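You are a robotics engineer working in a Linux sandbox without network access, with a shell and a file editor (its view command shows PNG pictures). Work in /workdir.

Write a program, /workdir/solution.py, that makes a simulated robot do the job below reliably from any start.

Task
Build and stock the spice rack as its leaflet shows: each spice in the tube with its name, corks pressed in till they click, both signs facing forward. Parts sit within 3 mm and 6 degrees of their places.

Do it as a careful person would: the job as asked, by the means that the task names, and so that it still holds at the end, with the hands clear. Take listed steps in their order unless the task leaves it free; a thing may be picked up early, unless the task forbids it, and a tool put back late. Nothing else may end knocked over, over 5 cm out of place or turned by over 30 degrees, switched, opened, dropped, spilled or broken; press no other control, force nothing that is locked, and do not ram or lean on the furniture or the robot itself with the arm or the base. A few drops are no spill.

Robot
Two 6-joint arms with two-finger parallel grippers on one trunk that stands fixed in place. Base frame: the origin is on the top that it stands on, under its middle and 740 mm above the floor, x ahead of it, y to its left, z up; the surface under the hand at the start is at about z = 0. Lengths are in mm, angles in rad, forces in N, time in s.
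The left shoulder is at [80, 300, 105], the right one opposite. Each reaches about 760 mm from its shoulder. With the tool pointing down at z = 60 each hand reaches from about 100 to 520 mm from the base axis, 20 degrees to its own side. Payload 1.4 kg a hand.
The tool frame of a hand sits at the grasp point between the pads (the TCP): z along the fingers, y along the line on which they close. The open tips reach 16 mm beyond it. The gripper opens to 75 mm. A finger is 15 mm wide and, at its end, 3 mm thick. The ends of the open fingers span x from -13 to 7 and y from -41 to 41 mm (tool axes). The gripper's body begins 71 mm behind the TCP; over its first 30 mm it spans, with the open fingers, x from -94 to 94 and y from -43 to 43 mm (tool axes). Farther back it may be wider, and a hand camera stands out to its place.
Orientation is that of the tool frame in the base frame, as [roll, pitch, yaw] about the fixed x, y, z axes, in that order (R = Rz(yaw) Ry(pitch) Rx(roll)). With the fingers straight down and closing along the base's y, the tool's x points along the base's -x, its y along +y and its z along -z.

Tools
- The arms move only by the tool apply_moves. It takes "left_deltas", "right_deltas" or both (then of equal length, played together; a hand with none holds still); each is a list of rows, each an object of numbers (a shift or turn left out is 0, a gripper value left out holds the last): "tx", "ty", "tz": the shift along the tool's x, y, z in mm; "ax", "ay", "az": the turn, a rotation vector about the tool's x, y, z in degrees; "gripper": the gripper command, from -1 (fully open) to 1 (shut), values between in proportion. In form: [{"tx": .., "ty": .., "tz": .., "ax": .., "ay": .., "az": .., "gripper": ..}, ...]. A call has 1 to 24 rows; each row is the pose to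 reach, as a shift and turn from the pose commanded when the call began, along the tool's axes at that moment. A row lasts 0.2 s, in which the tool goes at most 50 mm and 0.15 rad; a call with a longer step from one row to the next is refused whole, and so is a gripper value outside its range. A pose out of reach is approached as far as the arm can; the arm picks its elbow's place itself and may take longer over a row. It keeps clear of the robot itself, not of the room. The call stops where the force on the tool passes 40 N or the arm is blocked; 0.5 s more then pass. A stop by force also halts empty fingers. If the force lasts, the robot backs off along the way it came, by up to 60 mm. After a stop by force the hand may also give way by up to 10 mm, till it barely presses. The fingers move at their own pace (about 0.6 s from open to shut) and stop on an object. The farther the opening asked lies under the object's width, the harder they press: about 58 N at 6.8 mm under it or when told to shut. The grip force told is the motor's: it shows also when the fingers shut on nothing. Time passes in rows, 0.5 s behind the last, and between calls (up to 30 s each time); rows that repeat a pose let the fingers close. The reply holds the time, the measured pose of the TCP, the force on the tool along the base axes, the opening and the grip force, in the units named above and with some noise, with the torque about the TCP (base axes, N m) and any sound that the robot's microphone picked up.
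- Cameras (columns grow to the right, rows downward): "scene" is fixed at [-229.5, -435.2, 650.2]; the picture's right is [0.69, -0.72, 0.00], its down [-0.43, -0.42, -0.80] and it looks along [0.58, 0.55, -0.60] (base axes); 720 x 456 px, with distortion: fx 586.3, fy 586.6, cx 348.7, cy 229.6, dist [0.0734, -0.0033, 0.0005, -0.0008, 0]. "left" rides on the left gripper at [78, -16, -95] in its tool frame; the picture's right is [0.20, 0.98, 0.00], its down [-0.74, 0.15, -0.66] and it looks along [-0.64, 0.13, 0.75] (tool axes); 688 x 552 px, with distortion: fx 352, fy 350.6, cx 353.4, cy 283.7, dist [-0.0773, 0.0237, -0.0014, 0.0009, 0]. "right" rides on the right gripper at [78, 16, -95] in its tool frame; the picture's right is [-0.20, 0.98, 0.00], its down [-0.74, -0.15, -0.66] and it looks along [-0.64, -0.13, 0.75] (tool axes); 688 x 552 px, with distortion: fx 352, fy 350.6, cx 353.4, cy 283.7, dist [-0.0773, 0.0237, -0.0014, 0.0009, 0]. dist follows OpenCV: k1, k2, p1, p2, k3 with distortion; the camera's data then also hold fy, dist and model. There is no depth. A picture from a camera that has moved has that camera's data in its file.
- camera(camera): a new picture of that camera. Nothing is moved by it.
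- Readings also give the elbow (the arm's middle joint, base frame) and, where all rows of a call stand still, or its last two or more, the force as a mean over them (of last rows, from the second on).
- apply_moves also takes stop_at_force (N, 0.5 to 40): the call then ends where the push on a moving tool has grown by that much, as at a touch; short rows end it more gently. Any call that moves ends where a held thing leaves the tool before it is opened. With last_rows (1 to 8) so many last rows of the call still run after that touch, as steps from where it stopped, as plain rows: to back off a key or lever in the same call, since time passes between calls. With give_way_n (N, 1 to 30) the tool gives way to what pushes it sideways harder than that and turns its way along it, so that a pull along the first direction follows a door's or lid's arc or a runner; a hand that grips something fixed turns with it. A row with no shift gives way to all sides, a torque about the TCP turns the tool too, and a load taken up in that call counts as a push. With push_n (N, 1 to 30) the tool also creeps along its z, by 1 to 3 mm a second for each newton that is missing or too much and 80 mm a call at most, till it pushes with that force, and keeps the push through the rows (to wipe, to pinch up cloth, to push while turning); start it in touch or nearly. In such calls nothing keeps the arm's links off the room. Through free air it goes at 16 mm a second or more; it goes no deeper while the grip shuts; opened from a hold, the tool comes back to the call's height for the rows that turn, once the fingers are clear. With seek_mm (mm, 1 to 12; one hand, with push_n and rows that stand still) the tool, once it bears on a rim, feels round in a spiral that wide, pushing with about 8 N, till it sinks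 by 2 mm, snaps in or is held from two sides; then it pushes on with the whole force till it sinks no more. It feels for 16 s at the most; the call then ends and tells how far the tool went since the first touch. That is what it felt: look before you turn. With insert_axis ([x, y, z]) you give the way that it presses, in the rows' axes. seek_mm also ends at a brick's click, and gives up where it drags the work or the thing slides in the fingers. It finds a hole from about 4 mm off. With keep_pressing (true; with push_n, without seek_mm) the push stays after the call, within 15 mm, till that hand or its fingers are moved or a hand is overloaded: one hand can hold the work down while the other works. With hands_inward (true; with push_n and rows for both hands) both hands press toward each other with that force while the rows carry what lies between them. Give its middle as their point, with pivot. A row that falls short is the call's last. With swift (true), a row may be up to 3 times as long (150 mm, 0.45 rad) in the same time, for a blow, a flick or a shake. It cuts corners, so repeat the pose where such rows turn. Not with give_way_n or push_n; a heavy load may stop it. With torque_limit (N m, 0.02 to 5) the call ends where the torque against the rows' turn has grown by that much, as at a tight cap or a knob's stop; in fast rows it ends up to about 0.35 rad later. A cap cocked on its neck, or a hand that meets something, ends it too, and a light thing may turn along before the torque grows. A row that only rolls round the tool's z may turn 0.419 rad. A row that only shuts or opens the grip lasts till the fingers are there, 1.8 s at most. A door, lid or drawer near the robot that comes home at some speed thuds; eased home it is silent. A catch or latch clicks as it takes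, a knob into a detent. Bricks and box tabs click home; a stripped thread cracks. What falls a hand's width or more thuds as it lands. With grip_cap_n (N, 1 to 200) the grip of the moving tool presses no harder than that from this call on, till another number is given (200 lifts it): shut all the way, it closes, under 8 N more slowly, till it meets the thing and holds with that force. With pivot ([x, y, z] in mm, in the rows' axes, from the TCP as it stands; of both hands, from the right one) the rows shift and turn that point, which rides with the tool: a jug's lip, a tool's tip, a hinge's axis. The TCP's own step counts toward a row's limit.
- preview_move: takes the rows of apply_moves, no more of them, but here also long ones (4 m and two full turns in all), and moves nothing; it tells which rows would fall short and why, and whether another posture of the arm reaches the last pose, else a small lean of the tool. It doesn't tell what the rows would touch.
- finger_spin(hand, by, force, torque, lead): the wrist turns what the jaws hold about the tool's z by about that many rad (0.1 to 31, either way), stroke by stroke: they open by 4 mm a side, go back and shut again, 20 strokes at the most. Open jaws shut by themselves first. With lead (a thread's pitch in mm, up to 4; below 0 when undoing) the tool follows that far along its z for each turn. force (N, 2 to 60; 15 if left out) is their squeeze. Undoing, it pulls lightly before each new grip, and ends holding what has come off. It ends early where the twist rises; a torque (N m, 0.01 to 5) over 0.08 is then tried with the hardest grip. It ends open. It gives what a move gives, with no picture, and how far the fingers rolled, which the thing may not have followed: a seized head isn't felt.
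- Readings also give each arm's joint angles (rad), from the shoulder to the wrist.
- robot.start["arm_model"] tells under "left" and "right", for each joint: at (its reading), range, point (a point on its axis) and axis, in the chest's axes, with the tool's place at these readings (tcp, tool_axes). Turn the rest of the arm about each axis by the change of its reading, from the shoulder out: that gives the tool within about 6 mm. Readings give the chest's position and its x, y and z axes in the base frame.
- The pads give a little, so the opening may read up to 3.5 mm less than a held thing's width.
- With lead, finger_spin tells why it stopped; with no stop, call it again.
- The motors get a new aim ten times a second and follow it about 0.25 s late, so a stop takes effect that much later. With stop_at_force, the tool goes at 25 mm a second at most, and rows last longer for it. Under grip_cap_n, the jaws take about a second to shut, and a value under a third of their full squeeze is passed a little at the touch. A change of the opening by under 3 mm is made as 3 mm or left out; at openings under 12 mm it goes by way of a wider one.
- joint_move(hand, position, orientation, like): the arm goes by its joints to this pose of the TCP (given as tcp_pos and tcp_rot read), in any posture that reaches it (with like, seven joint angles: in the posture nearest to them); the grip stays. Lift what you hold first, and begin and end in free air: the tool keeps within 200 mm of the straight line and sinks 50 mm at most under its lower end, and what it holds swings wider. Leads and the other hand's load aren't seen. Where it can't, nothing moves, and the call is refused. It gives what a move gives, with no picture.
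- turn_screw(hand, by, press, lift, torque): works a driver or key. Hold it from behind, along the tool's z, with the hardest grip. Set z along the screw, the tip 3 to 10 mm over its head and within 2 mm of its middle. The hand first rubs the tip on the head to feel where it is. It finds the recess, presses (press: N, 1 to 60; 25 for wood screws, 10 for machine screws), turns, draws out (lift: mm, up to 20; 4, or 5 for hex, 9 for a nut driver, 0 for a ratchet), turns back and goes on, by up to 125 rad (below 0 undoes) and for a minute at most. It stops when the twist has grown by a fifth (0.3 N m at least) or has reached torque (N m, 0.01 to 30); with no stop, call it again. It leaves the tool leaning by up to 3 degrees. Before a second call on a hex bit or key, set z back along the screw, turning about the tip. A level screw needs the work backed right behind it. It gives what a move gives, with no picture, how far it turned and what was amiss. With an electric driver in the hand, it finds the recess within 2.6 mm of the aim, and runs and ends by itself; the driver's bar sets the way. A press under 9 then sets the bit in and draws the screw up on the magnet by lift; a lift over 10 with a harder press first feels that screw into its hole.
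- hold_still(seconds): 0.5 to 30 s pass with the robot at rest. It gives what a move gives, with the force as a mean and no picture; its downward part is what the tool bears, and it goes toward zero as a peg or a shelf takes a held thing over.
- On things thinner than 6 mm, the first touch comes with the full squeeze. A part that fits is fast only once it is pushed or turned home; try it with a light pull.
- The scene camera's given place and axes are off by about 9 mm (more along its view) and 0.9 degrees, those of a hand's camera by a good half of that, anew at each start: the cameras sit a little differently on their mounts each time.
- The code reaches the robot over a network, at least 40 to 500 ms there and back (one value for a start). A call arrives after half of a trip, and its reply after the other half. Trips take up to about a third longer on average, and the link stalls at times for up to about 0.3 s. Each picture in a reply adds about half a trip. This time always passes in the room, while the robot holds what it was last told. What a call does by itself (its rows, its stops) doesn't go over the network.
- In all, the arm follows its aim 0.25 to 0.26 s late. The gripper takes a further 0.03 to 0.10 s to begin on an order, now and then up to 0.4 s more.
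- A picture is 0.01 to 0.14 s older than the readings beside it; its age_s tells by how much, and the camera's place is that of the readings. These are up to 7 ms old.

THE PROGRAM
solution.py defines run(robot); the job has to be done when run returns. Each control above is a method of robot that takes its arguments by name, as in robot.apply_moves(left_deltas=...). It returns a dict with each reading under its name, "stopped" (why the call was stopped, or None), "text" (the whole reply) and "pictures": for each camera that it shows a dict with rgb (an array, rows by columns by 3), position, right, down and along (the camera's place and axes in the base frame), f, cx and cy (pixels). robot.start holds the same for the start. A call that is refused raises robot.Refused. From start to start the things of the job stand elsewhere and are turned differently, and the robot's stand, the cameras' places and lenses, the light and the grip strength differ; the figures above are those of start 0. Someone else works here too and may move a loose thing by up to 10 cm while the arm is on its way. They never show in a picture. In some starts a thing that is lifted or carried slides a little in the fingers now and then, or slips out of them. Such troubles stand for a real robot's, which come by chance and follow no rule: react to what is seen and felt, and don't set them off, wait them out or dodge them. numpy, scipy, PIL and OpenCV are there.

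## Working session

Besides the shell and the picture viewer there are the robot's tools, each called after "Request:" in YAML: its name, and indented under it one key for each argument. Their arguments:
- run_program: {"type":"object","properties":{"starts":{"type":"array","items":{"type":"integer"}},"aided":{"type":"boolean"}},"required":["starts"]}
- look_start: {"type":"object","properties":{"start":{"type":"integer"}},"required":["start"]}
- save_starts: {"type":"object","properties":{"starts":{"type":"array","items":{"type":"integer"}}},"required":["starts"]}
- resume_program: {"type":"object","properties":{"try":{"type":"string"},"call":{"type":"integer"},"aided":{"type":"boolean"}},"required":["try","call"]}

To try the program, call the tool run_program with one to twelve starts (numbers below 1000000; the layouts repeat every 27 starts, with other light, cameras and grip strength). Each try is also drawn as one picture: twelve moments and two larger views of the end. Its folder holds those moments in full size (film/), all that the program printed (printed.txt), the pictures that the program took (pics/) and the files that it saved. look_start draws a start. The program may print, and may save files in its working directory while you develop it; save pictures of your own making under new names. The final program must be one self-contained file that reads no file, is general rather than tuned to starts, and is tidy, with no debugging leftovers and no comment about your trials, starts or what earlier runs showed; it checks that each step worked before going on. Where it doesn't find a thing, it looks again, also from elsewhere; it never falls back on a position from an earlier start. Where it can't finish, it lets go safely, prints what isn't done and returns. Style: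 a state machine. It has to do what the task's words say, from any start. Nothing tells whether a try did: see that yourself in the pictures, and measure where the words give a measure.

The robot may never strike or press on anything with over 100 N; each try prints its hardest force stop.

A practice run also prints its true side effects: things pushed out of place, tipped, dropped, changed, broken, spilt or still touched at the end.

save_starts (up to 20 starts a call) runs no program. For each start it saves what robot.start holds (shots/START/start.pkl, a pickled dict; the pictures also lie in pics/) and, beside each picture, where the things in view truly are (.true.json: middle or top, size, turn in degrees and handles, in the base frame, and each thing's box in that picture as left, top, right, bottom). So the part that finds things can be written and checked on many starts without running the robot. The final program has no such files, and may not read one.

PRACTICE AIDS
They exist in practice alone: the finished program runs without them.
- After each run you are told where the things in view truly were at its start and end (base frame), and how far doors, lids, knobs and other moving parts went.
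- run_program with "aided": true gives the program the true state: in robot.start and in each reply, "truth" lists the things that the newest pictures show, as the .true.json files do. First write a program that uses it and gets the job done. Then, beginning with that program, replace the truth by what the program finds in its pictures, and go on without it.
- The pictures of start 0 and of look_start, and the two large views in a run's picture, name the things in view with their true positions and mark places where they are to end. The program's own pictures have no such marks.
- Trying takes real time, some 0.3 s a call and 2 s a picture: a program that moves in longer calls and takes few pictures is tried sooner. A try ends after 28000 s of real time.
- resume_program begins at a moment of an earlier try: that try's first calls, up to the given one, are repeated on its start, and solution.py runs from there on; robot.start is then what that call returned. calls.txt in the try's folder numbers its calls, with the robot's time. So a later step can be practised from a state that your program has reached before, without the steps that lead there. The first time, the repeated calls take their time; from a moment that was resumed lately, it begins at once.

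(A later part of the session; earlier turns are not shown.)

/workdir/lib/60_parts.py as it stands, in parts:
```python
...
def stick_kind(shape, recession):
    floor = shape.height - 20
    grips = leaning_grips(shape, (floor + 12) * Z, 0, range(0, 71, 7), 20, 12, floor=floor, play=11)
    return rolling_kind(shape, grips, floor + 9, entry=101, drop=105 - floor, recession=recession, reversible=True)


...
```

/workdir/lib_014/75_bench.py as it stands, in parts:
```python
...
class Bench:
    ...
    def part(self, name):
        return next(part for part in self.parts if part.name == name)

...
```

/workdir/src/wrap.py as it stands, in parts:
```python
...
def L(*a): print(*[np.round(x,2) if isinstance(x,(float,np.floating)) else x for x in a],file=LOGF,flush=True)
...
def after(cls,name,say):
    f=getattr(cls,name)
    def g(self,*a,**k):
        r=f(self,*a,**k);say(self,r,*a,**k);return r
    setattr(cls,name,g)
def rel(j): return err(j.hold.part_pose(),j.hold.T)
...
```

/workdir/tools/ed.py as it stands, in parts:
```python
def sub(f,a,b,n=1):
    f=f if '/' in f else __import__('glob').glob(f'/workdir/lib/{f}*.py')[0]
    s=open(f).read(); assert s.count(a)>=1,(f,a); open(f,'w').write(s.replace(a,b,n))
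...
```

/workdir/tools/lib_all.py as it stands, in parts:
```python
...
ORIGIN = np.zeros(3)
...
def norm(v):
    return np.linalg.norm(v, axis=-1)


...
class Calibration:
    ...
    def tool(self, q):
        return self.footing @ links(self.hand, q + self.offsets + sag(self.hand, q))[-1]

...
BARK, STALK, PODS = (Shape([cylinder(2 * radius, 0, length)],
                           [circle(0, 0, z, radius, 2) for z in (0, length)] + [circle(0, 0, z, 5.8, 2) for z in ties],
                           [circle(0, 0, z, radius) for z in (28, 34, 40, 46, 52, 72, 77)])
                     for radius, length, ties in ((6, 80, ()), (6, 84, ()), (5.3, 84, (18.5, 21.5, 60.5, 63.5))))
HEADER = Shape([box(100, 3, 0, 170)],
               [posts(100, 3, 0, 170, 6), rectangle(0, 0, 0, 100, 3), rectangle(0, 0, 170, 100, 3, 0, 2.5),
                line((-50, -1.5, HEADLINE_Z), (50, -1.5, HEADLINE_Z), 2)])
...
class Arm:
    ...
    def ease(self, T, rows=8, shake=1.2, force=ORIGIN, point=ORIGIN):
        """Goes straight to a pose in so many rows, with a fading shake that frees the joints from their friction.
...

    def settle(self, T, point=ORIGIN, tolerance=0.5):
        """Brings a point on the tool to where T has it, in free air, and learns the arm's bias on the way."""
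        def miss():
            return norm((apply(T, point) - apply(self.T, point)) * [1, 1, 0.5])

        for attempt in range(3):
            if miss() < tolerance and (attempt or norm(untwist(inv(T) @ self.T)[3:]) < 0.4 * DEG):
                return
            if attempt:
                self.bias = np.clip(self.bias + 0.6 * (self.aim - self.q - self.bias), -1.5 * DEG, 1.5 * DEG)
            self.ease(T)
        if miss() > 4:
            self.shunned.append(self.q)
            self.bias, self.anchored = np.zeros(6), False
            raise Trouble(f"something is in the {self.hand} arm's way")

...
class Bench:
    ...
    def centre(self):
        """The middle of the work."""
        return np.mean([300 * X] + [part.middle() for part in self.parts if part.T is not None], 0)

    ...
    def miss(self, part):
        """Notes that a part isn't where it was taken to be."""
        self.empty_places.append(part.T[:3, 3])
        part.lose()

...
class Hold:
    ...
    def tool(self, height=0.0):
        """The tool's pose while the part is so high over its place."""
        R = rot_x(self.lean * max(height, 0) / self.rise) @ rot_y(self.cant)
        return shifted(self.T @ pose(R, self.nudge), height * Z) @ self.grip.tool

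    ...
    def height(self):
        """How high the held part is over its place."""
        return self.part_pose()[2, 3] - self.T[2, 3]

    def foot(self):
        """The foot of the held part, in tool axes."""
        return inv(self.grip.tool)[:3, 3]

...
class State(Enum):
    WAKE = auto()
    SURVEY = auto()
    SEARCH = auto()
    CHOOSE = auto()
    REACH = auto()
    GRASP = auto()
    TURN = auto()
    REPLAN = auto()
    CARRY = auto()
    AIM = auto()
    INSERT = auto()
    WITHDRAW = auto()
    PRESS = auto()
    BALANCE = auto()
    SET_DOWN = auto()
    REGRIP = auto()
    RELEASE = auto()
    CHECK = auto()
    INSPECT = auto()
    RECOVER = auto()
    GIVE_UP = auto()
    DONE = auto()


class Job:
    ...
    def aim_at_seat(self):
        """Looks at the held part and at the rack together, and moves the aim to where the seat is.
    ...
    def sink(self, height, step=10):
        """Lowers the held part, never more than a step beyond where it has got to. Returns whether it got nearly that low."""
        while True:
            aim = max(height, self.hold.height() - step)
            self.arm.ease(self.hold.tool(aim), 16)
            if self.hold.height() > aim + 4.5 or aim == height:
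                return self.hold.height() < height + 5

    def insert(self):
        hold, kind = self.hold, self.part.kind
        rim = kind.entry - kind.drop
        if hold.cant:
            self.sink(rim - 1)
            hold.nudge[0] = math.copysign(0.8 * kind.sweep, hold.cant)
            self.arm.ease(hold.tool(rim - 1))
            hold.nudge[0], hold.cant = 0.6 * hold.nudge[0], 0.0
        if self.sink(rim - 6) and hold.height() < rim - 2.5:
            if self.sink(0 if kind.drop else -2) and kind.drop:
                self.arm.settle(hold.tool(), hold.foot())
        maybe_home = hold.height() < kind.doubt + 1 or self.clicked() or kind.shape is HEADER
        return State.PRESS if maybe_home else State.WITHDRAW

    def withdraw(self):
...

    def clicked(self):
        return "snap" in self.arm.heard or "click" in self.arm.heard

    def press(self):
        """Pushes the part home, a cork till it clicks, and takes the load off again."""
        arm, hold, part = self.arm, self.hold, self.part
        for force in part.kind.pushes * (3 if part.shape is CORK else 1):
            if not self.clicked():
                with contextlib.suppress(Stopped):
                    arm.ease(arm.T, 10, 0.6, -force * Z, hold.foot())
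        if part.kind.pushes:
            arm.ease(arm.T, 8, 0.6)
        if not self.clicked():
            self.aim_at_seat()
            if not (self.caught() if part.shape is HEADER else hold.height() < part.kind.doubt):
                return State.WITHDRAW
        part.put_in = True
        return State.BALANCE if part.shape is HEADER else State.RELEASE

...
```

```bash
cd /workdir; cat lib/75_bench.py; cat tools/sp3.py; cat src/wrap.py
```

```text
# ---------------------------------------------------------------------------------------------
# The bench and what is on it
# ---------------------------------------------------------------------------------------------

TABLE_LOW, TABLE_HIGH = (-20, -480), (680, 800)
TABLE_POINTS = grid(*(np.arange(a + 15, b, 25) for a, b in zip(TABLE_LOW, TABLE_HIGH)), [15])
LABEL = grid(np.arange(-18, 19, 6), [-46.5], [6, 8, 14, 16])
HALF_TURN = pose(rot_z(math.pi))
SIGN_SPREAD = np.array([1, 0.4, 0.7, 0.5 * DEG, 0.4 * DEG, 0.4 * DEG])
SIGN_LEANS = np.linspace(-4.5, 4.5, 11) * DEG
RACK_SPREADS = ((2.5, 2.5, 1.5, 0.15, 0.15, 0.4), (7, 7, 2, 0.15, 0.15, 2))


def assembly(placed):
    """One shape out of several, each given with its place."""
    solids = [Solid(s.centre + at, s.half, s.round) for shape, at in placed for s in shape.solids]
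    return Shape(solids, [shape.edges + np.r_[at, 0, 0, 0] for shape, at in placed])


def level_spreads(shape, T, reaches):
    """The spreads for a thing that rests on the level, within about each of the reaches of a pose."""
    turning = 0 if shape.round and stands_upright(T) else 1 / shape.radius / DEG
    return [(reach, reach, min(reach, 2.5), 0.15, 0.15, reach * turning) for reach in reaches]


def farthest_shift(shape, A, B):
    return norm(apply(A, shape.cloud) - apply(B, shape.cloud)).max()


@dataclass
class Verdict:
    miss: float
    on_base: np.ndarray


class Bench:
    """What is known about the things on the table. The pose of a thing that hasn't been found is None.

    An arm sees the rack a little differently from each posture. The poses of the rack's parts follow the
    latest look, while rack is the level pose of the base that every look starts from.
    """

    def __init__(self):
        self.parts = kit()
        self.base, self.rail = self.step(1) + self.step(3)
        self.stands = stands()
        self.scenery = list(fixtures())
        self.clutter = []
        self.rack = None
        self.unseen = np.ones(len(TABLE_POINTS))
        self.empty_places = []

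    def step(self, number):
        return [part for part in self.parts if part.step == number]

    def things(self, *but):
        return [thing for thing in (*self.parts, *self.stands, *self.scenery) if thing.T is not None and thing not in but]

    def obstacles(self, *but):
        """The things, and what is better kept clear of as well: clutter, a lost part's last pose, the tall sign's sway."""
        parts = [part for part in self.parts if part not in but]
        ghosts = [Thing(part.name, part.shape, part.last_pose) for part in parts if part.T is None and part.last_pose is not None]
        halos = [Thing(part.name, HEADER_HALO, part.T) for part in parts if part.T is not None and part.shape is HEADER]
        return self.things(*but) + self.clutter + ghosts + halos

    def seat(self, part):
        return self.base.T @ part.seat

    def is_seated(self, part):
        return norm((part.T - self.seat(part))[:3, 3]) < 3

    def ends(self, part):
        """Where a part is, and where it has to go."""
        return np.array([part.middle(), apply(self.rack @ part.seat, part.shape.middle)])

    def centre(self):
        """The middle of the work."""
        return np.mean([300 * X] + [part.middle() for part in self.parts if part.T is not None], 0)

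    def over_seat(self, part, point):
        return bool(part.host and part.host.fitted) and point is not None and norm((point - self.seat(part)[:3, 3])[:2]) < 20

    def frame(self):
        """The wooden parts of the rack, as far as it is built."""
        return [part for part in self.parts if part is self.base or part.fitted and part.step <= 3]

    def outline(self, holder, landmarks=()):
        """The shape by which the rack or a stand is known."""
        if holder is self.base:
            return assembly([(part.shape, part.seat[:3, 3]) for part in (*self.frame(), *landmarks)])
        flat = [(part.shape, at) for step, places in holder.places.items() for part, at in zip(self.step(step), places)
                if not (part.fitted or part.shape.round)]
        return assembly([(holder.shape, ORIGIN), *flat])

    def contents(self, holder):
        """The parts that are in the rack or in a stand."""
        if holder is self.base:
            return [part for part in self.parts[1:] if part.fitted]
        return [part for part in self.parts if part.T is not None and holder.holds(part.T)]

    def move(self, holder, T):
        """Takes it that the rack or a stand is at a pose, with all that is in it."""
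        for part in self.contents(holder):
            part.T = T @ (part.seat if part.fitted else inv(holder.T) @ part.T)
        holder.T = T

    def fix_rack(self):
        """Lets later looks start from where the rack was seen last."""
        T = self.base.T
        self.rack = pose(rot_z(math.atan2(T[1, 0], T[0, 0])), T[:3, 3] * [1, 1, 0])
        self.move(self.base, self.rack)

    # Finding things anywhere

    def learn(self, pictures):
        """Calibrates the arms from pictures of the whole table, and finds what stands on it."""
        bundle = Bundle(pictures)
        bundle.solve((30, 20, 10, 6, 3, 2, 1, 0.7))
        bundle.mark_table()
        bundle.solve((3, 1.5, 0.7))
        overview = Overview(pictures, TABLE_LOW, TABLE_HIGH)
        self.find_holders(overview, 0.3)
        self.find(self.rail, overview, 0.3)
        flat = [thing for thing in (self.base, self.rail, *self.stands) if thing.T is not None]
        bundle.solve((3, 3, 2, 2, 1.5, 1, 1, 0.7, 0.7, 0.7), flat)
        overview = Overview(pictures, TABLE_LOW, TABLE_HIGH)
        self.find_holders(overview)
        for step in (7.5, 2, 7, 5):
            self.find(self.step(step)[0], overview)
        self.scenery += find_leaflets(bundle.points[bundle.sure()], self.things())
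        for step in (3, 4, 6):
            self.find(self.step(step)[0], overview)
        self.map_clutter(overview)
        self.note_seen(pictures)

    def look_for(self, part, pictures, radius, keen):
        """Looks for a part within a radius of where it was. A keen look asks less of a likeness."""
        overview = Overview(pictures, TABLE_LOW, TABLE_HIGH)
        self.note_seen(pictures)
        self.find_holders(overview, 0.3 if keen else 0.4)
        if part.last_place is not None and part is not self.base:
            low, high = (part.last_place[:2] + side * (radius + 60 + part.shape.radius) for side in (-1, 1))
            overview = Overview(pictures, np.maximum(low, TABLE_LOW), np.minimum(high, TABLE_HIGH))
        if part is not self.base:
            self.find(part, overview, 0.35 if keen else 0.45)

    def note_seen(self, pictures):
        for picture in pictures:
            self.unseen *= 1 - 0.5 * view_worth(picture, TABLE_POINTS, self.obstacles())
        for thing in self.things():
            self.unseen[thing.shape.distance(apply(inv(thing.T), TABLE_POINTS)) < 10] = 0

    def find_holders(self, overview, least=0.4):
        """Finds the rack and the stands. One that has been seen before can't have gone far."""
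        for holder in (self.base, *self.stands):
            shape, others = self.outline(holder), self.things(holder, *self.contents(holder))
            needed = least
            if holder.T is not None:
                there = examine(overview.pictures, shape, holder.T, others)
                if there.support > 0.5:
                    self.move(holder, there.T)
                if there.support > 0.65 or not there.in_view:
                    continue
                needed = max(least, there.support + 0.1)
            found = overview.matches(from_above(shape, STANDING), 2 if holder is self.base else 1, 3, others)
            seen = [(score, examine(overview.pictures, shape, T, others, rise=1.5)) for score, T in found
                    if holder.T is None or norm(T[:3, 3] - holder.T[:3, 3]) < 200]
            seen = [(score * sighting.support, sighting.T) for score, sighting in seen if sighting.support > needed]
            if seen:
                T = max(seen, key=lambda pair: pair[0])[1]
                self.move(holder, self.turned_right(T, overview.pictures) if holder is self.base else T)
        if self.base.T is not None:
            self.fix_rack()

    def turned_right(self, T, pictures):
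        """Of the two like poses of the base, the one that has the labels in front. The middle label is blue."""
        if self.base.fitted or self.base.handled:
            return max(T, T @ HALF_TURN, key=lambda T: T[:3, 0] @ self.rack[:3, 0])
        near = min(T, T @ HALF_TURN, key=lambda T: apply(T, LABEL)[:, 0].mean())
        blue = [tint_at(pictures, BASE, near, self.things(self.base), LABEL + x * X)[1] for x in (0, SOCKET_X[0])]
        return near if blue[0] - blue[1] > 0.35 else near @ HALF_TURN

    def find(self, part, overview, least=0.45):
        """Looks for a part, and for the lost ones of its step: in the stands, in its seat, then on the table."""
        lost = [other for other in self.step(part.step) if other.T is None]
        kinds, others = list(dict.fromkeys(other.kind for other in lost)), self.things()

        def likely(kind, places, *reaches):
            seen = (examine(overview.pictures, kind.shape, T, others, *reaches) for T in places)
            seen = (replace(s, support=s.support + max(other.expects(s) for other in lost)) for s in seen)
            return [s for s in seen if s.support > least and self.misses_at(s.T) < 2]

        places = [stand.T @ pose(None, at) for stand in self.stands if stand.T is not None
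                  for at in stand.places.get(part.step, ())]
        places = [T for T in places if all(norm((T - other.T)[:3, 3]) > 10 for other in others)]
        seen = [s for kind in kinds for s in likely(kind, places, 1.5)]
        if part in lost and (part.put_in or self.over_seat(part, part.last_place)) and not part.kind.drop:
            seen += [s for s in likely(part.kind, [self.seat(part)], 1.5, 4) if s.support > (0.55 if part.put_in else 0.63)]
        for kind in kinds if len(distinct(seen)) < len(lost) or part.kind is TUBE_KIND else ():
            for rest in kind.rests if part.handled or least < 0.4 else kind.rests[:1]:
                turns = 999 if kind.shape.round and stands_upright(rest) else 2 if kind.reversible or kind.turns == 2 else 1
                seen += likely(kind, [T @ rest for _, T in overview.matches(from_above(kind.shape, rest), turns, 12, others)])
        self.assign(lost, distinct(seen)[:len(lost)])

    def miss(self, part):
        """Notes that a part isn't where it was taken to be."""
        self.empty_places.append(part.T[:3, 3])
        part.lose()

    def misses_at(self, T):
        return sum(norm(T[:3, 3] - place) < 15 for place in self.empty_places)

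    def assign(self, parts, sightings):
        """Gives each sighting to the part whose tint it has."""
        choices = itertools.permutations(parts, len(sightings))
        best = min(choices, key=lambda chosen: sum(norm(part.tint - seen.tint) ** 2 for part, seen in zip(chosen, sightings)))
        for part, seen in zip(best, sightings):
            part.T = seen.T

    def map_clutter(self, overview):
        heights = np.maximum(overview.heights(), 18 * overview.coloured())
        for thing in self.things():
            level = heights if thing.name == "leaflet" else np.minimum(heights, thing.middle()[2])
            margin = 45 if thing.name == "arm foot" else 20
            heights[thing.shape.distance(apply(inv(thing.T), np.dstack([overview.xy, level]))) < margin] = 0
        patches, _ = ndimage.label(heights)
        heights[np.bincount(patches.ravel())[patches] < 45] = 0
        self.clutter = [Thing("clutter", Clutter(overview.low, heights), np.eye(4))]

    # Looking closely

    def spot(self, picture, part, T, reaches):
        """The pose of a part that should be within about the reaches of T, or None if it isn't."""
        for holder in (self.base, *self.stands) if part.kind.cant else ():
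            if holder.holds(T):
                return self.spot_sign(picture, part, holder, apply(inv(holder.T), T[:3, 3]))
        found, fit = locate_widely(picture, part.shape, T, level_spreads(part.shape, T, reaches), self.things(part),
                                   pose(None, apply(T, part.shape.middle)))
        if fit.count < 25:
            return T
        return found if fit.support > part.kind.likeness and abs(found[2, 3] - T[2, 3]) < 10 else None

    def spot_sign(self, picture, sign, holder, foot):
        """A sign shows too little of itself from the side, so it is found by the block that it stands in."""
        if not self.locate_holder(picture, holder, apply(holder.T, foot), RACK_SPREADS[:1]):
            return None
        upright = holder.T @ pose(None, foot)
        found, fit = self.locate_sign(picture, sign, upright)
        return found if fit.count >= 25 and fit.support > 0.45 else upright

    def locate_sign(self, picture, sign, T):
        """Fits a sign that stands in a slot at that pose, but for its lean."""
        others = self.things(sign)
        fits = (locate([picture], sign.shape, T @ pose(rot_x(lean)), SIGN_SPREAD, others, (3,)) for lean in SIGN_LEANS)
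        return max(fits, key=lambda found: found[1].support * min(found[1].count, 50))

    def locate_holder(self, picture, holder, near, spreads, others=(), landmarks=()):
        """Fits the rack or a stand, most closely around a point. Returns False if the picture shows that it is gone.

        The farther a fit lies from where the thing was, the better it has to be.
        """
        own = self.frame() if holder is self.base else [holder, *(part for part in self.contents(holder) if not part.shape.round)]
        others = [*self.things(*own, *landmarks), *others]
        T, fit = locate_widely(picture, self.outline(holder, landmarks), holder.T, spreads, others, pose(None, near))
        shift = norm((apply(T @ inv(holder.T), near) - near)[:2])
        there = fit.support > np.interp(shift, (3, 7), (0.4 if holder is self.base else 0.58, 0.6))
        if there:
            self.move(holder, T)
        return there or fit.count < 60

    def locate_rack(self, picture, near, others=()):
        """Fits the rack. Once it is stocked, its corks serve as landmarks where little of its frame is in view."""
        self.move(self.base, self.rack)
        corks = self.step(6)
        shown = visible_edges(picture, self.outline(self.base), self.rack, [*self.things(*self.frame()), *others])
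        landmarks = corks if len(shown) < 100 and all(cork.fitted for cork in corks) else ()
        return self.locate_holder(picture, self.base, near, RACK_SPREADS, others, landmarks)

    def tube_sway(self, picture, tube, others):
        """How far the mouth of a tube in the rack is off its place."""
        spread = np.array([0.5, 0.5, 0.2, 0.8 * DEG, 0.8 * DEG, 0])
        T, fit = locate([picture], TUBE, tube.T, spread, [*self.things(tube), *others], (4, 2))
        return (apply(T, TUBE.height * Z) - apply(tube.T, TUBE.height * Z)) * [1, 1, 0] * (fit.support > 0.3)

    def judge(self, parts, pictures):
        """For each fitted part that the pictures show: how far it is off its seat at best, and its pose on the base."""
        verdicts = {}
        for picture in pictures:
            self.locate_rack(picture, np.mean([part.middle() for part in parts], 0))
            for part in parts:
                loose = bool(part.kind.drop)
                spread = (3, 3, 1.5, 3, 3, 0) if loose else (1, 1, 2.5, 2.5, 1.5, 0)
                T, fit = (self.locate_sign(picture, part, part.T) if part.kind.cant
                          else locate_widely(picture, part.shape, part.T, [spread], self.things(part), part.T))
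                miss = 0.0 if loose else norm(apply(T, part.shape.middle - part.kind.slouch * Y) - part.middle())
                there = fit.support > (0.25 if loose else 0.52 if part.kind.cant else 0.47)
                if fit.count >= (15 if loose else 35):
                    verdict = Verdict(miss if there else math.inf, inv(self.base.T) @ T)
                    verdicts[part] = min(verdict, verdicts.get(part, verdict), key=lambda verdict: verdict.miss)
        return verdicts

    def site(self, part, T, things, rise=None):
        """The site of a part at a pose. The fingers may come close to the tube that it goes into."""
        if self.over_seat(part, T[:3, 3]) and part.host.shape is TUBE:
            things = [thing for thing in things if thing is not part.host]
        return Site(part, T, things, rise)

    def seat_site(self, part, things):
        """Where a part has to go."""
        kind = part.kind
        return self.site(part, shifted(self.seat(part), kind.drop * Z), things, kind.entry - kind.drop + HOVER)
import pickle,glob,sys,re
import numpy as np
np.set_printoptions(precision=2,suppress=True,linewidth=170)
TN={'cinnamon':('long cinnamon bark','red',-52),'vanilla':('vanilla pod bundle','blue',0),'lemongrass':('lemongrass stalk','green',52)}
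vec=lambda l,k=0:np.array(re.findall(r'\[([^\]]*)\]',l)[k].split(),float)
R=[]
for run in sorted(sum((glob.glob(f'runs/{a}_start*') for a in sys.argv[1:]),[])):
    name=None
    for l in open(run+'/trace.txt'):
        m=re.match(r'AIM #\d+ t\d+ r\d+ (\w+) ',l)
        if m: name=m[1] if m[1] in TN else None;pics=[];sw=[];lg=[]
        if not name: continue
        if l.startswith('   pic'): pics.append(int(l.split()[1]))
        if 'sway [' in l and 'tube_' not in l: sw.append(vec(l))
        if 'look_at_grip' in l: lg.append(vec(l))
        if 'sink 0' in l: sunk=vec(l)
        if 'pressed' in l:
            def tr(n):
                d=pickle.load(open(f'{run}/pd/{n:03d}.pkl','rb'));T={t['name']:t for t in d['truth']}
                return np.array(T[TN[name][0]]['centre'])-T[TN[name][1]+'-labelled tube']['centre'],d
            o,d=tr(pics[-1]);a=np.array(d['along'])[:2];T={t['name']:t for t in d['truth']}
            a=np.array(T[TN[name][0]]['centre'])[:2]-np.array(d['position'])[:2];a/=np.linalg.norm(a);F=np.array([a,[-a[1],a[0]]])
            R.append((name,*F@o[:2],*F@vec(l)[:2],*F@sw[-1][:2],*F@(sw[-1]-sw[-2])[:2],*lg[-1][:3]))
            print(run[9:],name[:3],np.array(R[-1][1:]).round(1));name=None
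A=np.array([r[1:] for r in R]);N=np.array([r[0] for r in R])
for n in TN: print(n,A[N==n].mean(0),A[N==n].std(0))
for n in TN: A[N==n]-=A[N==n].mean(0)
for k in (0,1):
    X=A[:,[2+k,4+k]];c=np.linalg.lstsq(X,A[:,k],rcond=None)[0];print(k,'sd',A[:,k].std(),'coef',c,'res',(A[:,k]-X@c).std())


# ======================= dev wrapper =======================
import re, pickle, time, os, traceback, sys, resource
np.set_printoptions(precision=1,suppress=True,linewidth=200)
LOGF=open('trace.txt','w');TRUTH={};NC=[0];ST={'t':0,'n':0};t00=time.time()
def L(*a): print(*[np.round(x,2) if isinstance(x,(float,np.floating)) else x for x in a],file=LOGF,flush=True)
def err(T,G): return np.r_[T[:3,3]-G[:3,3],np.degrees(turn_vector(T[:3,:3]@G[:3,:3].T))]
class Rec:
    def __init__(s,r): s.r=r; s.start=r.start; s.Refused=r.Refused
    def __getattr__(s,n):
        def f(**k):
            NC[0]+=1
            try: o=getattr(s.r,n)(**k)
            except s.Refused as e: L('   REFUSED',n,e);raise
            if 't' in o: ST['t']=o['t']
            if o.get('stopped'): L('   STOPPED',NC[0],o['stopped'])
            if o.get('heard'): L('   heard',NC[0],o['heard'],sys._getframe(3).f_locals.get('force',''))
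            if 'short by' in o.get('text','') and (n!='preview_move' or 'no clear' in o['text']): L('   short',n,NC[0],re.search('.{0,60}short by.{0,60}',o['text'])[0])
            if n=='camera':
                ST['n']+=1;ST['truth']=o.get('truth')
                pickle.dump({k:v for k,v in o['pictures'][k['camera']].items() if k!='rgb'}|{'truth':o.get('truth')},open('pd/%03d.pkl'%NC[0],'wb'))
            return o
        return f
_locate=locate;_widely=locate_widely;QUIET=[False];SHOT=[0]
def locate(pictures,shape,T,spread,others,slacks=(),frame=None):
    R,f=_locate(pictures,shape,T,spread,others,slacks,frame);f.spread=spread
    if sys._getframe(1).f_code.co_name not in('locate_widely','<genexpr>'): mark(pictures,shape,R,f,others,sys._getframe(1))
    return R,f
def locate_widely(picture,shape,T,spreads,others,frame,slacks=(6,3)):
    R,f=_widely(picture,shape,T,spreads,others,frame,slacks);mark([picture],shape,R,f,others,sys._getframe(1));return R,f
def mark(pictures,shape,R,f,others,fr):
    if QUIET[0]: return
    who=fr.f_code.co_name
    L('    %-12s sup %.2f n %3d'%(who+(':'+fr.f_locals['part'].name if who=='judge' else ''),f.support,f.count),f.x*f.spread*[1,1,1,57.3,57.3,57.3],'w%g'%f.spread[0])
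    for p in pictures[-1:]:
        if not hasattr(p,'marks'): p.marks=[]
        p.marks.append(p.project(apply(R,visible_edges(p,shape,R,others)[:,:3])))
_picture=Arm.picture
def flush_marks(arm):
    p=arm.last_picture
    if p is not None and hasattr(p,'marks'):
        im=p.rgb[...,::-1].copy()
        for uv,c in zip(p.marks,itertools.cycle([(0,255,0),(255,0,255),(0,255,255),(255,255,0)])):
            for u,v in uv: cv2.circle(im,(int(u*16),int(v*16)),10,c,-1,cv2.LINE_AA,4)
        cv2.imwrite('mk/%03d.jpg'%p.call,im[::-1,::-1]);del p.marks
def picture(arm):
    flush_marks(arm);p=_picture(arm);p.call=NC[0]
    pickle.dump((arm.hand,arm.gap),open('pd/%03d.gap'%NC[0],'wb'))
    if not QUIET[0]: L('   pic',NC[0])
    return p
Arm.picture=picture
class Abort(BaseException): pass
LIMIT=[10,1100]
def wrap_state(name):
    f=getattr(Job,name)
    def g(self):
        if ST.get('tr',0)>LIMIT[0] or NC[0]>LIMIT[1] or os.path.exists('/workdir/STOP'): raise Abort('dev limit')
        QUIET[0]=name in('survey','search','wake')
        if name not in('choose','insert','withdraw','press'): L(name.upper(),'#%d t%d r%d'%(NC[0],ST['t'],time.time()-t00),getattr(self.wanted if name=='search' else self.part,'name',''),
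           *([self.part.T[:3,3]] if name=='reach' else [self.pecks] if name=='aim' else []))
        if name=='choose':
            pickle.dump(([(a.calibration.__dict__,a.q,a.aim,a.bias) for a in self.arms],[(t.T,getattr(t,'fitted',0),t.last_place) for t in self.bench.parts+self.bench.stands],[(t.shape.solids[0].centre,t.shape.solids[0].half,t.T) for t in self.bench.scenery[3:]]),open('pd/%03d.state'%NC[0],'wb'))
        try: return f(self)
        except (Trouble,self.arm.robot.Refused) as e: L('  TROUBLE',e);ST['tr']=ST.get('tr',0)+1;raise
        except Exception as e: L('  TROUBLE BUG',traceback.format_exc());raise Abort(traceback.format_exc()[-400:])
    setattr(Job,name,g)
for s in State:
    if s is not State.DONE: wrap_state(s.name.lower())
def after(cls,name,say):
    f=getattr(cls,name)
    def g(self,*a,**k):
        r=f(self,*a,**k);say(self,r,*a,**k);return r
    setattr(cls,name,g)
def rel(j): return err(j.hold.part_pose(),j.hold.T)
after(Job,'sink',lambda j,r,h,*a:L('   sink',h,r,rel(j),np.array(j.hold.nudge)[:2]))
after(Bench,'tube_sway',lambda b,r,*a:L('   sway',r))
after(Bench,'locate_sign',lambda b,r,p,s,T:(L('   lean',sys._getframe(2).f_code.co_name[:3],round(-apply(inv(T)@r[0],85*Z)[1],1)),mark([p],s.shape,*r,b.things(s),sys._getframe(2))))
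after(Job,'press',lambda j,r:L('   pressed',rel(j)))
after(Arm,'open_to',lambda a,r,g:sys._getframe(2).f_code.co_name=='balance' and L('   balanced',rel(sys._getframe(2).f_locals['self'])))
after(Arm,'shut',lambda a,r,s:L('   gap',a.gap))
after(Bench,'assign',lambda b,r,ps,ss:ps and L('   sightings',ps[0].name,' '.join('%d@%d,%d,%d(%d,%d)'%(100*s.support,*s.T[:3,3],*(100*s.tint)) for s in ss)))
after(Job,'plan',lambda j,r,p,*a,**k:L('   plan',p.name,'NONE' if not r else '|'.join('%s%d(%.1f,%.1f)'%(l.pick.arm.hand[0],math.degrees(math.acos(-l.place.tool()[2,2])),l.pick.cost,l.place.cost) for l in r),'cpu%d'%time.process_time()))
_follow=Arm.follow
def follow(arm,way,pace=.8):
    _follow(arm,way,pace)
    e=np.degrees(arm.q-arm.aim)
    if np.abs(e).max()>1.5: L('   follow lag',e)
Arm.follow=follow
NAMES={'rack base':'rack base','rack upright':'upright','top rail':'rail','red-labelled tube':'red tube','blue-labelled tube':'blue tube','green-labelled tube':'green tube','long cinnamon bark':'cinnamon','vanilla pod bundle':'vanilla','lemongrass stalk':'lemongrass','cork stopper':'cork','header sign':'header sign','price sign':'price sign'}
def run(robot):
    for d in('pd','mk'): os.makedirs(d,exist_ok=True)
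    robot=Rec(robot);job=Job(robot)
    if "HOOK" in globals():
        try: HOOK(job)
        except SystemExit: return
    try: job.run()
    except Abort as e: print('ABORT',e)
    for a in job.arms: flush_marks(a)
    L('END t%d r%d cpu%d mem%d calls%d'%(ST['t'],time.time()-t00,time.process_time(),resource.getrusage(0).ru_maxrss/1024,NC[0]))
after(Job,'look_at_grip',lambda j,r:sys._getframe(2).f_code.co_name=='caught' and L('   wiggle',rel(j)))
after(Job,'caught',lambda j,r:L('   caught',r))
```

```bash
cd /workdir; python tools/sp3.py 040 | tail -45; sed -n 140,236p lib/60_parts.py; grep -n "class Hold" -A75 lib/80_plan.py
```

```text
start100 cin [-0.7 -1.2 -0.8 -0.6  0.4  0.5  0.1  0.1  0.1 -0.1 -0.2]
start100 van [ 0.   0.  -0.2 -0.1 -0.  -0.6  0.   0.   1.3 -0.2  0.2]
start100 lem [ 0.9  0.5  1.6 -0.   0.   0.4  0.3  0.1 -0.  -0.  -0. ]
start103 cin [-1.  -0.  -0.6 -0.2  0.9 -0.3  0.2  0.   0.  -0.  -0.3]
start103 van [ 0.   0.  -1.  -0.3 -0.1 -0.   0.1 -0.1  1.5 -0.2  0.2]
start103 lem [ 0.7  1.3  2.8  0.5 -0.3 -0.5 -0.2 -0.2 -0.6 -0.  -0.1]
start128 cin [-1.   0.2 -0.1  0.4  0.8 -0.2  0.1  0.1  0.3 -0.  -0.1]
start128 van [-1.1 -0.8 -1.3 -0.4  0.   0.8  0.1 -0.   1.4 -0.3  0.2]
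start128 lem [-0.9 -1.1  1.3 -0.8 -0.6 -0.6 -0.2  0.1 -0.1  0.  -0.1]
start138 cin [-0.5 -0.8 -0.5 -0.8 -0.1 -0.7 -0.2  0.  -0.  -0.1 -0.1]
start138 van [ 1.  -0.3 -1.1  0.2  0.3 -0.5  0.1 -0.   1.4 -0.1 -0.1]
start138 lem [-1.   0.3  0.5  0.6  0.4 -0.5  0.3 -0.1  0.2  0.1 -0.2]
start141 cin [ 0.   0.   0.1  0.3 -0.2 -0.5 -0.   0.1  0.  -0.1 -0.1]
start141 van [ 0.   0.  -1.4  0.5  0.4 -0.1  0.   0.1  1.5 -0.1 -0.2]
start141 lem [-0.9  1.1  2.2  1.  -0.5 -0.6 -0.4  0.  -1.2  0.1 -0.5]
start149 cin [-0.2 -1.  -0.6 -0.5 -0.5 -0.1 -0.3  0.1  0.3 -0.  -0.3]
start149 van [ 0.   0.  -0.9  0.5  0.1 -0.7 -0.1  0.   1.4 -0.1  0.3]
start149 lem [-0.2  2.   0.4  2.1  0.1 -0.5  0.  -0.1  0.   0.1 -0.1]
start153 cin [-1.3 -0.5  1.1 -0.3  0.6 -0.2 -0.1  0.  -0.9  0.  -0.5]
start153 van [ 0.   0.  -0.7 -0.4  0.9  0.2  0.2  0.1  1.1 -0.1  0.1]
start153 lem [ 0.   0.   1.6 -0.1  0.5 -0.5  0.2 -0.2 -0.1 -0.1 -0.2]
start216 cin [ 1.   0.3 -0.6  0.4  0.1 -0.1  0.   0.3  0.4  0.1 -0.3]
start216 van [ 3.1  0.6  0.6  0.8  0.7 -1.   0.1 -0.   0.2  0.2 -0.3]
start216 lem [ 0.9  0.5  2.   0.2 -0.2 -0.3 -0.1  0.1  0.   0.  -0. ]
start219 cin [-1.4 -0.3 -0.1 -0.   0.1 -0.1 -0.   0.1 -0.3 -0.1 -0.1]
start219 van [ 0.   0.   0.5  0.3  0.2  0.   0.1  0.1  1.2 -0.1  0.1]
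start219 lem [-1.7  1.5  0.5  1.6 -0.1  0.1  0.   0.1  0.1  0.  -0.2]
start228 cin [-0.9 -0.4  0.9 -0.7 -0.9  0.6 -0.1  0.2 -1.1  0.1 -0.6]
start228 van [-1.3  0.5 -0.9  0.8 -0.7  0.8  0.2  0.3  1.2  0.   0. ]
start228 lem [ 0.   0.   1.5 -0.  -0.5 -0.2 -0.1 -0.1  0.  -0.  -0. ]
start230 cin [-0.8  1.1 -0.6  1.2  0.7 -0.6 -0.  -0.2  0.  -0.1 -0.2]
start230 van [-0.3 -2.  -1.2 -1.  -0.1 -0.8 -0.1 -0.1  1.1 -0.   0.2]
start230 lem [ 0.   0.   1.4  0.1 -0.4  0.8 -0.2  0.1 -0.   0.1  0. ]
start97 cin [-2.2  0.3 -0.2  0.6  0.7 -0.1  0.1  0.  -0.9 -0.1 -0.1]
start97 van [-1.3 -0.6  0.4  0.2  0.3 -0.3  0.1 -0.1  0.   0.1 -0.2]
start97 lem [ 0.9 -0.3  1.5 -0.2 -0.2 -0.3 -0.3 -0.2 -0.  -0.   0.1]
cinnamon [-0.76 -0.21 -0.17 -0.02  0.2  -0.14 -0.02  0.08 -0.18 -0.03 -0.24] [0.76 0.63 0.57 0.58 0.54 0.36 0.14 0.12 0.49 0.07 0.16]
vanilla [ 0.   -0.22 -0.6   0.08  0.17 -0.19  0.07  0.02  1.11 -0.07  0.04] [1.13 0.65 0.7  0.52 0.4  0.56 0.09 0.11 0.47 0.13 0.19]
lemongrass [-0.1   0.47  1.43  0.41 -0.14 -0.23 -0.05 -0.03 -0.14  0.03 -0.11] [0.81 0.83 0.69 0.8  0.34 0.41 0.21 0.12 0.37 0.06 0.15]
0 sd 0.9157156458329868 coef [0.37 0.21] res 0.8814296694478737
1 sd 0.7076512790474487 coef [0.99 0.08] res 0.30921043030627227
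    """Grips across the rail, best at its middle. With no room on one side, a finger goes into the middle hole."""
    across = [make_grip(RAIL, (x, 0, 6), 0, tilt, 48, abs(tilt - 5) / 25 + abs(x) / 13, 2, play=11, depth=7)
              for x in (0, -22, 22, -44, 44) for tilt in range(-42, 43, 7)]
    by_wall = [make_grip(RAIL, (min(tilt / 5 - 3, 0), y, 6), 0, tilt, 12.5, 7 + abs(tilt - 21) / 15, 1.5, play=7, depth=5)
               for y in (-18.5, 18.5) for tilt in range(0, 43, 7)]
    return across + [replace(grip, exit_angles=(0,)) for grip in by_wall]


def base_grips():
    """Grips on a wall between two sockets, with a finger in each."""
    grips = (make_grip(BASE, (x, side * (tilt / 6 - 2.5), 15), 90 * side, tilt, 33, abs(tilt) / 10, 12.5, play=7, depth=2)
             for x, side, tilt in itertools.product((-26, 26), (-1, 1), (-8, 0, 8)))
    return [replace(grip, give=11, exit_angles=(0,)) for grip in grips]


BASE_KIND = Kind(BASE, base_grips(), 1, likeness=0.55)
UPRIGHT_KIND = Kind(UPRIGHT, leaning_grips(UPRIGHT, 48 * Z, 90, range(0, 50, 7), 20, 12, floor=20, play=10)
                    + fallen_grips(UPRIGHT, 49, 46), 2, 11, (12,), rests=(STANDING, fallen(UPRIGHT)), reversible=True)
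RAIL_KIND = Kind(RAIL, rail_grips(), 2, 12, (12,), likeness=0.66)
TUBE_KIND = rolling_kind(TUBE, leaning_grips(TUBE, 91 * Z, 0, range(-42, 71, 7), 20, 28, floor=77), 90,
                         entry=72, pushes=(5,), tint_play=0.62)
CORK_KIND = rolling_kind(CORK, cork_grips(), 18, entry=10.5, pushes=(12, 20, 26, 32), tint_play=0.2)
BARK_KIND, PODS_KIND, STALK_KIND = stick_kind(BARK, 0.3), stick_kind(PODS, 1.1), stick_kind(STALK, 2.1)
PRICE_KIND = Kind(PRICE, leaning_grips(PRICE, (0, -5, 31), 90, range(40, 61, 5), 50, 60, floor=18), 1, 12, (3,),
                  squeeze=10, rests=(), cant=6 * DEG, sweep=2)
HEADER_KIND = Kind(HEADER, header_grips(), 1, 12, (4,), rests=(), leans=(0.0, 5 * DEG, -5 * DEG),
                   cant=6 * DEG, sweep=5, play=3.9, slouch=1.5)


@dataclass(eq=False)
class Thing:
    name: str
    shape: Shape
    T: np.ndarray = None
    last_pose: np.ndarray = None
    last_place: np.ndarray = None

    def middle(self):
        return apply(self.T, self.shape.middle)

    def holds(self, T):
        """Whether a thing at that pose has its foot in this one."""
        return self.T is not None and self.shape.distance(apply(inv(self.T), T[:3, 3])) < 0

    def lose(self):
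        self.last_place, self.last_pose, self.T = self.middle(), self.T, None


class Part(Thing):
    """A part of the kit. Its seat is given in the frame of the base, and its host is the part that it goes into.

    It is handled once the fingers have been at it, put in once they have seated it, and fitted once they have let go.
    """

    def __init__(self, name, kind, step, tint, seat=ORIGIN, host=None):
        super().__init__(name, kind.shape)
        self.kind, self.step, self.tint, self.host = kind, step, np.array(tint), host
        self.seat = pose(None, seat)
        self.handled = self.put_in = self.fitted = False

    def expects(self, sighting):
        """How much a sighting gains or loses by how likely it is that the lost part looks so, is there and lies that way."""
        gain = min(0.0, self.kind.tint_play - norm(sighting.tint - self.tint))
        if self.last_place is None:
            return gain
        fell = not stands_upright(sighting.T) and not self.handled
        return gain + np.interp(norm((sighting.middle - self.last_place)[:2]), (120, 300), (0.08, -0.08)) - 0.1 * fell


class Stand(Thing):
    """A block in which parts wait. It has places for them by their steps."""

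    def __init__(self, name, shape, places):
        super().__init__(name, shape)
        self.places = places


def kit():
    """The parts, with their steps in the leaflet and their tints."""
    base = Part("rack base", BASE_KIND, 1, (-0.54, -0.94))
    uprights = [Part(f"{side} upright", UPRIGHT_KIND, 2, (-0.50, -1.01), (x, 0, 11), base)
                for side, x in (("left", -MORTISE_X), ("right", MORTISE_X))]
    rail = Part("top rail", RAIL_KIND, 3, (-0.39, -0.76), (0, 0, 70), base)
    bands = {"red": (-0.64, -1.01), "blue": (0.08, 0.28), "green": (0.08, -0.47)}
    tubes = [Part(f"{colour} tube", TUBE_KIND, 4, tint, (x, 0, 10), rail) for (colour, tint), x in zip(bands.items(), SOCKET_X)]
    sticks = (("cinnamon", BARK_KIND, (-0.51, -0.97)), ("vanilla", PODS_KIND, (-0.29, -0.69)),
              ("lemongrass", STALK_KIND, (-0.11, -0.76)))
    spices = [Part(name, kind, 5, tint, tube.seat[:3, 3] + 4 * Z, tube) for (name, kind, tint), tube in zip(sticks, tubes)]
    corks = [Part(f"cork of the {tube.name}", CORK_KIND, 6, (-0.29, -0.72), tube.seat[:3, 3] + 94.5 * Z, tube) for tube in tubes]
    signs = [Part("price sign", PRICE_KIND, 7, (-0.28, -0.90), (0, -SLOT_Y, 10), base),
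             Part("header sign", HEADER_KIND, 7.5, (-0.17, -0.42), (0, SLOT_Y, 10), base)]
    return [base, *uprights, rail, *tubes, *spices, *corks, *signs]


def stands():
    return [Stand("card stand", CARD_STAND, {2: [(-28, -5, 6), (28, -5, 6)], 7: [(0, -72, 5)], 7.5: [(0, 69, 5)]}),
            Stand("filling stand", FILLING_STAND, {step: [(x, y, 5) for y in (-90, 0, 90)] for step, x in ((4, -30), (5, 31))})]
104:class Hold:
105-    """An arm with a grip on a part at a pose.
106-
107-    The part comes and goes by rise, leaning by lean at the top; the empty hand comes and goes by way of back.
108-    nudge and cant put the part a little off the pose, in its own frame, while it is feeling for its seat.
109-    """
110-    arm: Arm
111-    grip: Grip
112-    T: np.ndarray
113-    rise: float
114-    lean: float = 0.0
115-    back: np.ndarray = None
116-    cost: float = math.inf
117-    nudge: tuple = (0.0, 0.0, 0.0)
118-    cant: float = 0.0
119-
120-    def tool(self, height=0.0):
121-        """The tool's pose while the part is so high over its place."""
122-        R = rot_x(self.lean * max(height, 0) / self.rise) @ rot_y(self.cant)
123-        return shifted(self.T @ pose(R, self.nudge), height * Z) @ self.grip.tool
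124-
125-    def part_pose(self):
126-        """Where the held part is now."""
127-        return self.arm.T @ inv(self.grip.tool)
128-
129-    def height(self):
130-        """How high the held part is over its place."""
131-        return self.part_pose()[2, 3] - self.T[2, 3]
132-
133-    def foot(self):
134-        """The foot of the held part, in tool axes."""
135-        return inv(self.grip.tool)[:3, 3]
136-
137-    def outside(self):
138-        return shifted(self.tool(), self.back)
139-
140-    def best_cant(self, most):
141-        """The greatest cant up to so much, either way, that the arm has room for."""
142-        def merit(cant):
143-            ends = [self.arm.calibration.angles(replace(self, cant=cant).tool(height)) for height in (5, self.rise)]
144-            return -math.inf if any(q is None for q in ends) else abs(cant) + min(*map(elbow_room, ends), 3 * DEG)
145-
146-        return max(most * np.array([1, -1, 0.6, -0.6, 0.3, -0.3]), key=merit)
147-
148-    def allowed(self, other_parked):
149-        """Whether the robot agrees to those of its poses that lie near its own body."""
150-        poses = (self.tool(), self.tool(self.rise), self.outside())
151-        postures = [Posture(self.arm, self.arm.angles(T), self.grip.opening) for T in poses]
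152-        return all(self.arm.can_reach(p.q, other_parked) for p in postures if p.berth < 50 or p.near_body())
153-
154-    def rate(self, opening, things):
155-        """Chooses the empty hand's way and sets the cost."""
156-        tool = self.tool()
157-        lift = stroke_cost(self.arm, tool, self.tool(self.rise), self.grip.width, things) + abs(self.lean) / (4 * DEG)
158-        for n, way in enumerate(self.grip.exits):
159-            back = tool[:3, :3] @ way
160-            if self.cost > lift + 0.5 * n and back[2] > -5:
161-                cost = max(lift, stroke_cost(self.arm, tool, shifted(tool, back), opening, things)) + 0.2 * n
162-                if cost < self.cost:
163-                    self.cost, self.back = cost, back
164-
165-
166-class Site:
167-    """A pose at which a part is taken or, given a rise, left. It knows the best hold for each arm and grip."""
168-
169-    def __init__(self, part, T, things, rise=None):
170-        self.T, self.things = T, things
171-        self.placing = rise is not None
172-        self.rise = rise if self.placing else self.way_out(part.shape)
173-        self.poses, self.leans = part.kind.alike(T), part.kind.leans
174-        self.holds = {}
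175-
176-    def way_out(self, shape):
177-        """How far a part has to be lifted to be free of what is around it."""
178-        heights = range(20, 130, 6)
179-        return next((h for h in heights if clearance(apply(self.T, shape.cloud) + h * Z, self.things) > 6), heights[0])
```

```bash
cd /workdir; cp -r lib lib_041; cat > /tmp/e1.py <<'EOF'
from ed import *
sub('70','''    def settle(self, T, point=ORIGIN, tolerance=0.5):
        """Brings a point on the tool to where T has it, in free air, and learns the arm's bias on the way."""''',
'''    def settle(self, T, point=ORIGIN, tolerance=0.5, attempts=3):
        """Brings a point on the tool to where T has it, in free air, and learns the arm's bias on the way."""''')
sub('70','''        for attempt in range(3):
            if miss() < tolerance and (attempt''','''        for attempt in range(attempts):
            if miss() < tolerance * max(1, attempt / 3) and (attempt''')
sub('90','''    PRESS = auto()
''','''    CENTRE = auto()
    PRESS = auto()
''')
sub('90','''            if self.sink(0 if kind.drop else -2) and kind.drop:
                self.arm.settle(hold.tool(), hold.foot())
        maybe_home = hold.height() < kind.doubt + 1 or self.clicked() or kind.shape is HEADER
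        return State.PRESS if maybe_home else State.WITHDRAW
''','''            self.sink(0 if kind.drop else -2)
        if hold.height() < kind.doubt + 1 or self.clicked() or kind.shape is HEADER:
            return State.CENTRE if kind.drop else State.PRESS
        return State.WITHDRAW
''')
sub('90','''    def clicked(self):
''','''    def centre(self):
        """Holds a spice over the middle of its tube, for it stays where it lands. Its outline was clearer above the tube."""
        hold, before = self.hold, self.hold.grip
        self.aim_at_seat()
        if hold.height() > self.part.kind.doubt:
            return State.WITHDRAW
        if norm((before.tool - hold.grip.tool)[:3, 3]) < 2.5:
            hold.grip = before
        self.arm.settle(hold.tool(), hold.foot(), attempts=10)
        self.part.put_in = True
        return State.RELEASE

    def clicked(self):
''')
sub('90','''        if part.kind.pushes:
            arm.ease(arm.T, 8, 0.6)
''','''        arm.ease(arm.T, 8, 0.6)
''')
sub('60','stick_kind(BARK, 0.3)','stick_kind(BARK, 1.0)')
EOF
PYTHONPATH=tools python /tmp/e1.py; grep -n "Kind(" lib/60_parts.py | head -20; cat tools/build.sh; diff -r lib lib_041; cat >> src/wrap.py <<'EOF'
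after(Job,'centre',lambda j,r:L('   centred',NC[0],rel(j),np.array(j.hold.nudge)[:2]))
EOF
```

```text
121:    return Kind(shape, grips + fallen_grips(shape, height, grips[0].width), 24, rests=(STANDING, fallen(shape)), **options)
155:BASE_KIND = Kind(BASE, base_grips(), 1, likeness=0.55)
156:UPRIGHT_KIND = Kind(UPRIGHT, leaning_grips(UPRIGHT, 48 * Z, 90, range(0, 50, 7), 20, 12, floor=20, play=10)
158:RAIL_KIND = Kind(RAIL, rail_grips(), 2, 12, (12,), likeness=0.66)
163:PRICE_KIND = Kind(PRICE, leaning_grips(PRICE, (0, -5, 31), 90, range(40, 61, 5), 50, 60, floor=18), 1, 12, (3,),
165:HEADER_KIND = Kind(HEADER, header_grips(), 1, 12, (4,), rests=(), leans=(0.0, 5 * DEG, -5 * DEG),
#!/bin/bash
cd /workdir; cat lib/*.py > tools/lib_all.py
[ "$1" = sol ] && cp tools/lib_all.py solution.py
[ "$1" = dev ] && cat tools/lib_all.py src/wrap.py $2 > solution.py
true
diff -r lib/60_parts.py lib_041/60_parts.py
162c162
< BARK_KIND, PODS_KIND, STALK_KIND = stick_kind(BARK, 1.0), stick_kind(PODS, 1.1), stick_kind(STALK, 2.1)
---
> BARK_KIND, PODS_KIND, STALK_KIND = stick_kind(BARK, 0.3), stick_kind(PODS, 1.1), stick_kind(STALK, 2.1)
diff -r lib/70_arm.py lib_041/70_arm.py
137c137
<     def settle(self, T, point=ORIGIN, tolerance=0.5, attempts=3):
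---
>     def settle(self, T, point=ORIGIN, tolerance=0.5):
142,143c142,143
<         for attempt in range(attempts):
<             if miss() < tolerance * max(1, attempt / 3) and (attempt or norm(untwist(inv(T) @ self.T)[3:]) < 0.4 * DEG):
---
>         for attempt in range(3):
>             if miss() < tolerance and (attempt or norm(untwist(inv(T) @ self.T)[3:]) < 0.4 * DEG):
diff -r lib/90_job.py lib_041/90_job.py
40d39
<     CENTRE = auto()
401,404c400,403
<             self.sink(0 if kind.drop else -2)
<         if hold.height() < kind.doubt + 1 or self.clicked() or kind.shape is HEADER:
<             return State.CENTRE if kind.drop else State.PRESS
<         return State.WITHDRAW
---
>             if self.sink(0 if kind.drop else -2) and kind.drop:
>                 self.arm.settle(hold.tool(), hold.foot())
>         maybe_home = hold.height() < kind.doubt + 1 or self.clicked() or kind.shape is HEADER
>         return State.PRESS if maybe_home else State.WITHDRAW
411,422d409
<     def centre(self):
<         """Holds a spice over the middle of its tube, for it stays where it lands. Its outline was clearer above the tube."""
<         hold, before = self.hold, self.hold.grip
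<         self.aim_at_seat()
<         if hold.height() > self.part.kind.doubt:
<             return State.WITHDRAW
<         if norm((before.tool - hold.grip.tool)[:3, 3]) < 2.5:
<             hold.grip = before
<         self.arm.settle(hold.tool(), hold.foot(), attempts=10)
<         self.part.put_in = True
<         return State.RELEASE
< 
433c420,421
<         arm.ease(arm.T, 8, 0.6)
---
>         if part.kind.pushes:
>             arm.ease(arm.T, 8, 0.6)
```

```bash
cd /workdir; tools/build.sh sol; python -c "import ast;ast.parse(open('solution.py').read())"; awk 'length>130' solution.py | wc -l; head -50 solution.py; cp solution.py tools/sol_042.py
```

```text
0
"""Builds and stocks the spice rack, following the steps of its leaflet.

The arms first calibrate themselves from their own pictures. The parts are then found by colour and
by fitting their edges, and a state machine takes each of them through planning, picking, carrying,
fitting and checking. Lengths are in mm and angles in rad; a pose is a 4 x 4 matrix.
"""

import contextlib
import copy
import functools
import heapq
import itertools
import math
from collections import Counter
from dataclasses import dataclass, replace
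from enum import Enum, auto

import cv2
import numpy as np
from scipy import ndimage
from scipy.spatial import ConvexHull, cKDTree
from scipy.spatial.transform import Rotation

# ---------------------------------------------------------------------------------------------
# Geometry
# ---------------------------------------------------------------------------------------------

DEG = math.pi / 180
X, Y, Z = np.eye(3)
ORIGIN = np.zeros(3)


def rot_x(a):
    c, s = math.cos(a), math.sin(a)
    return np.array([[1, 0, 0], [0, c, -s], [0, s, c]])


def rot_y(a):
    c, s = math.cos(a), math.sin(a)
    return np.array([[c, 0, s], [0, 1, 0], [-s, 0, c]])


def rot_z(a):
    c, s = math.cos(a), math.sin(a)
    return np.array([[c, -s, 0], [s, c, 0], [0, 0, 1]])


def turn(vector):
    return cv2.Rodrigues(np.array(vector, float))[0]
```

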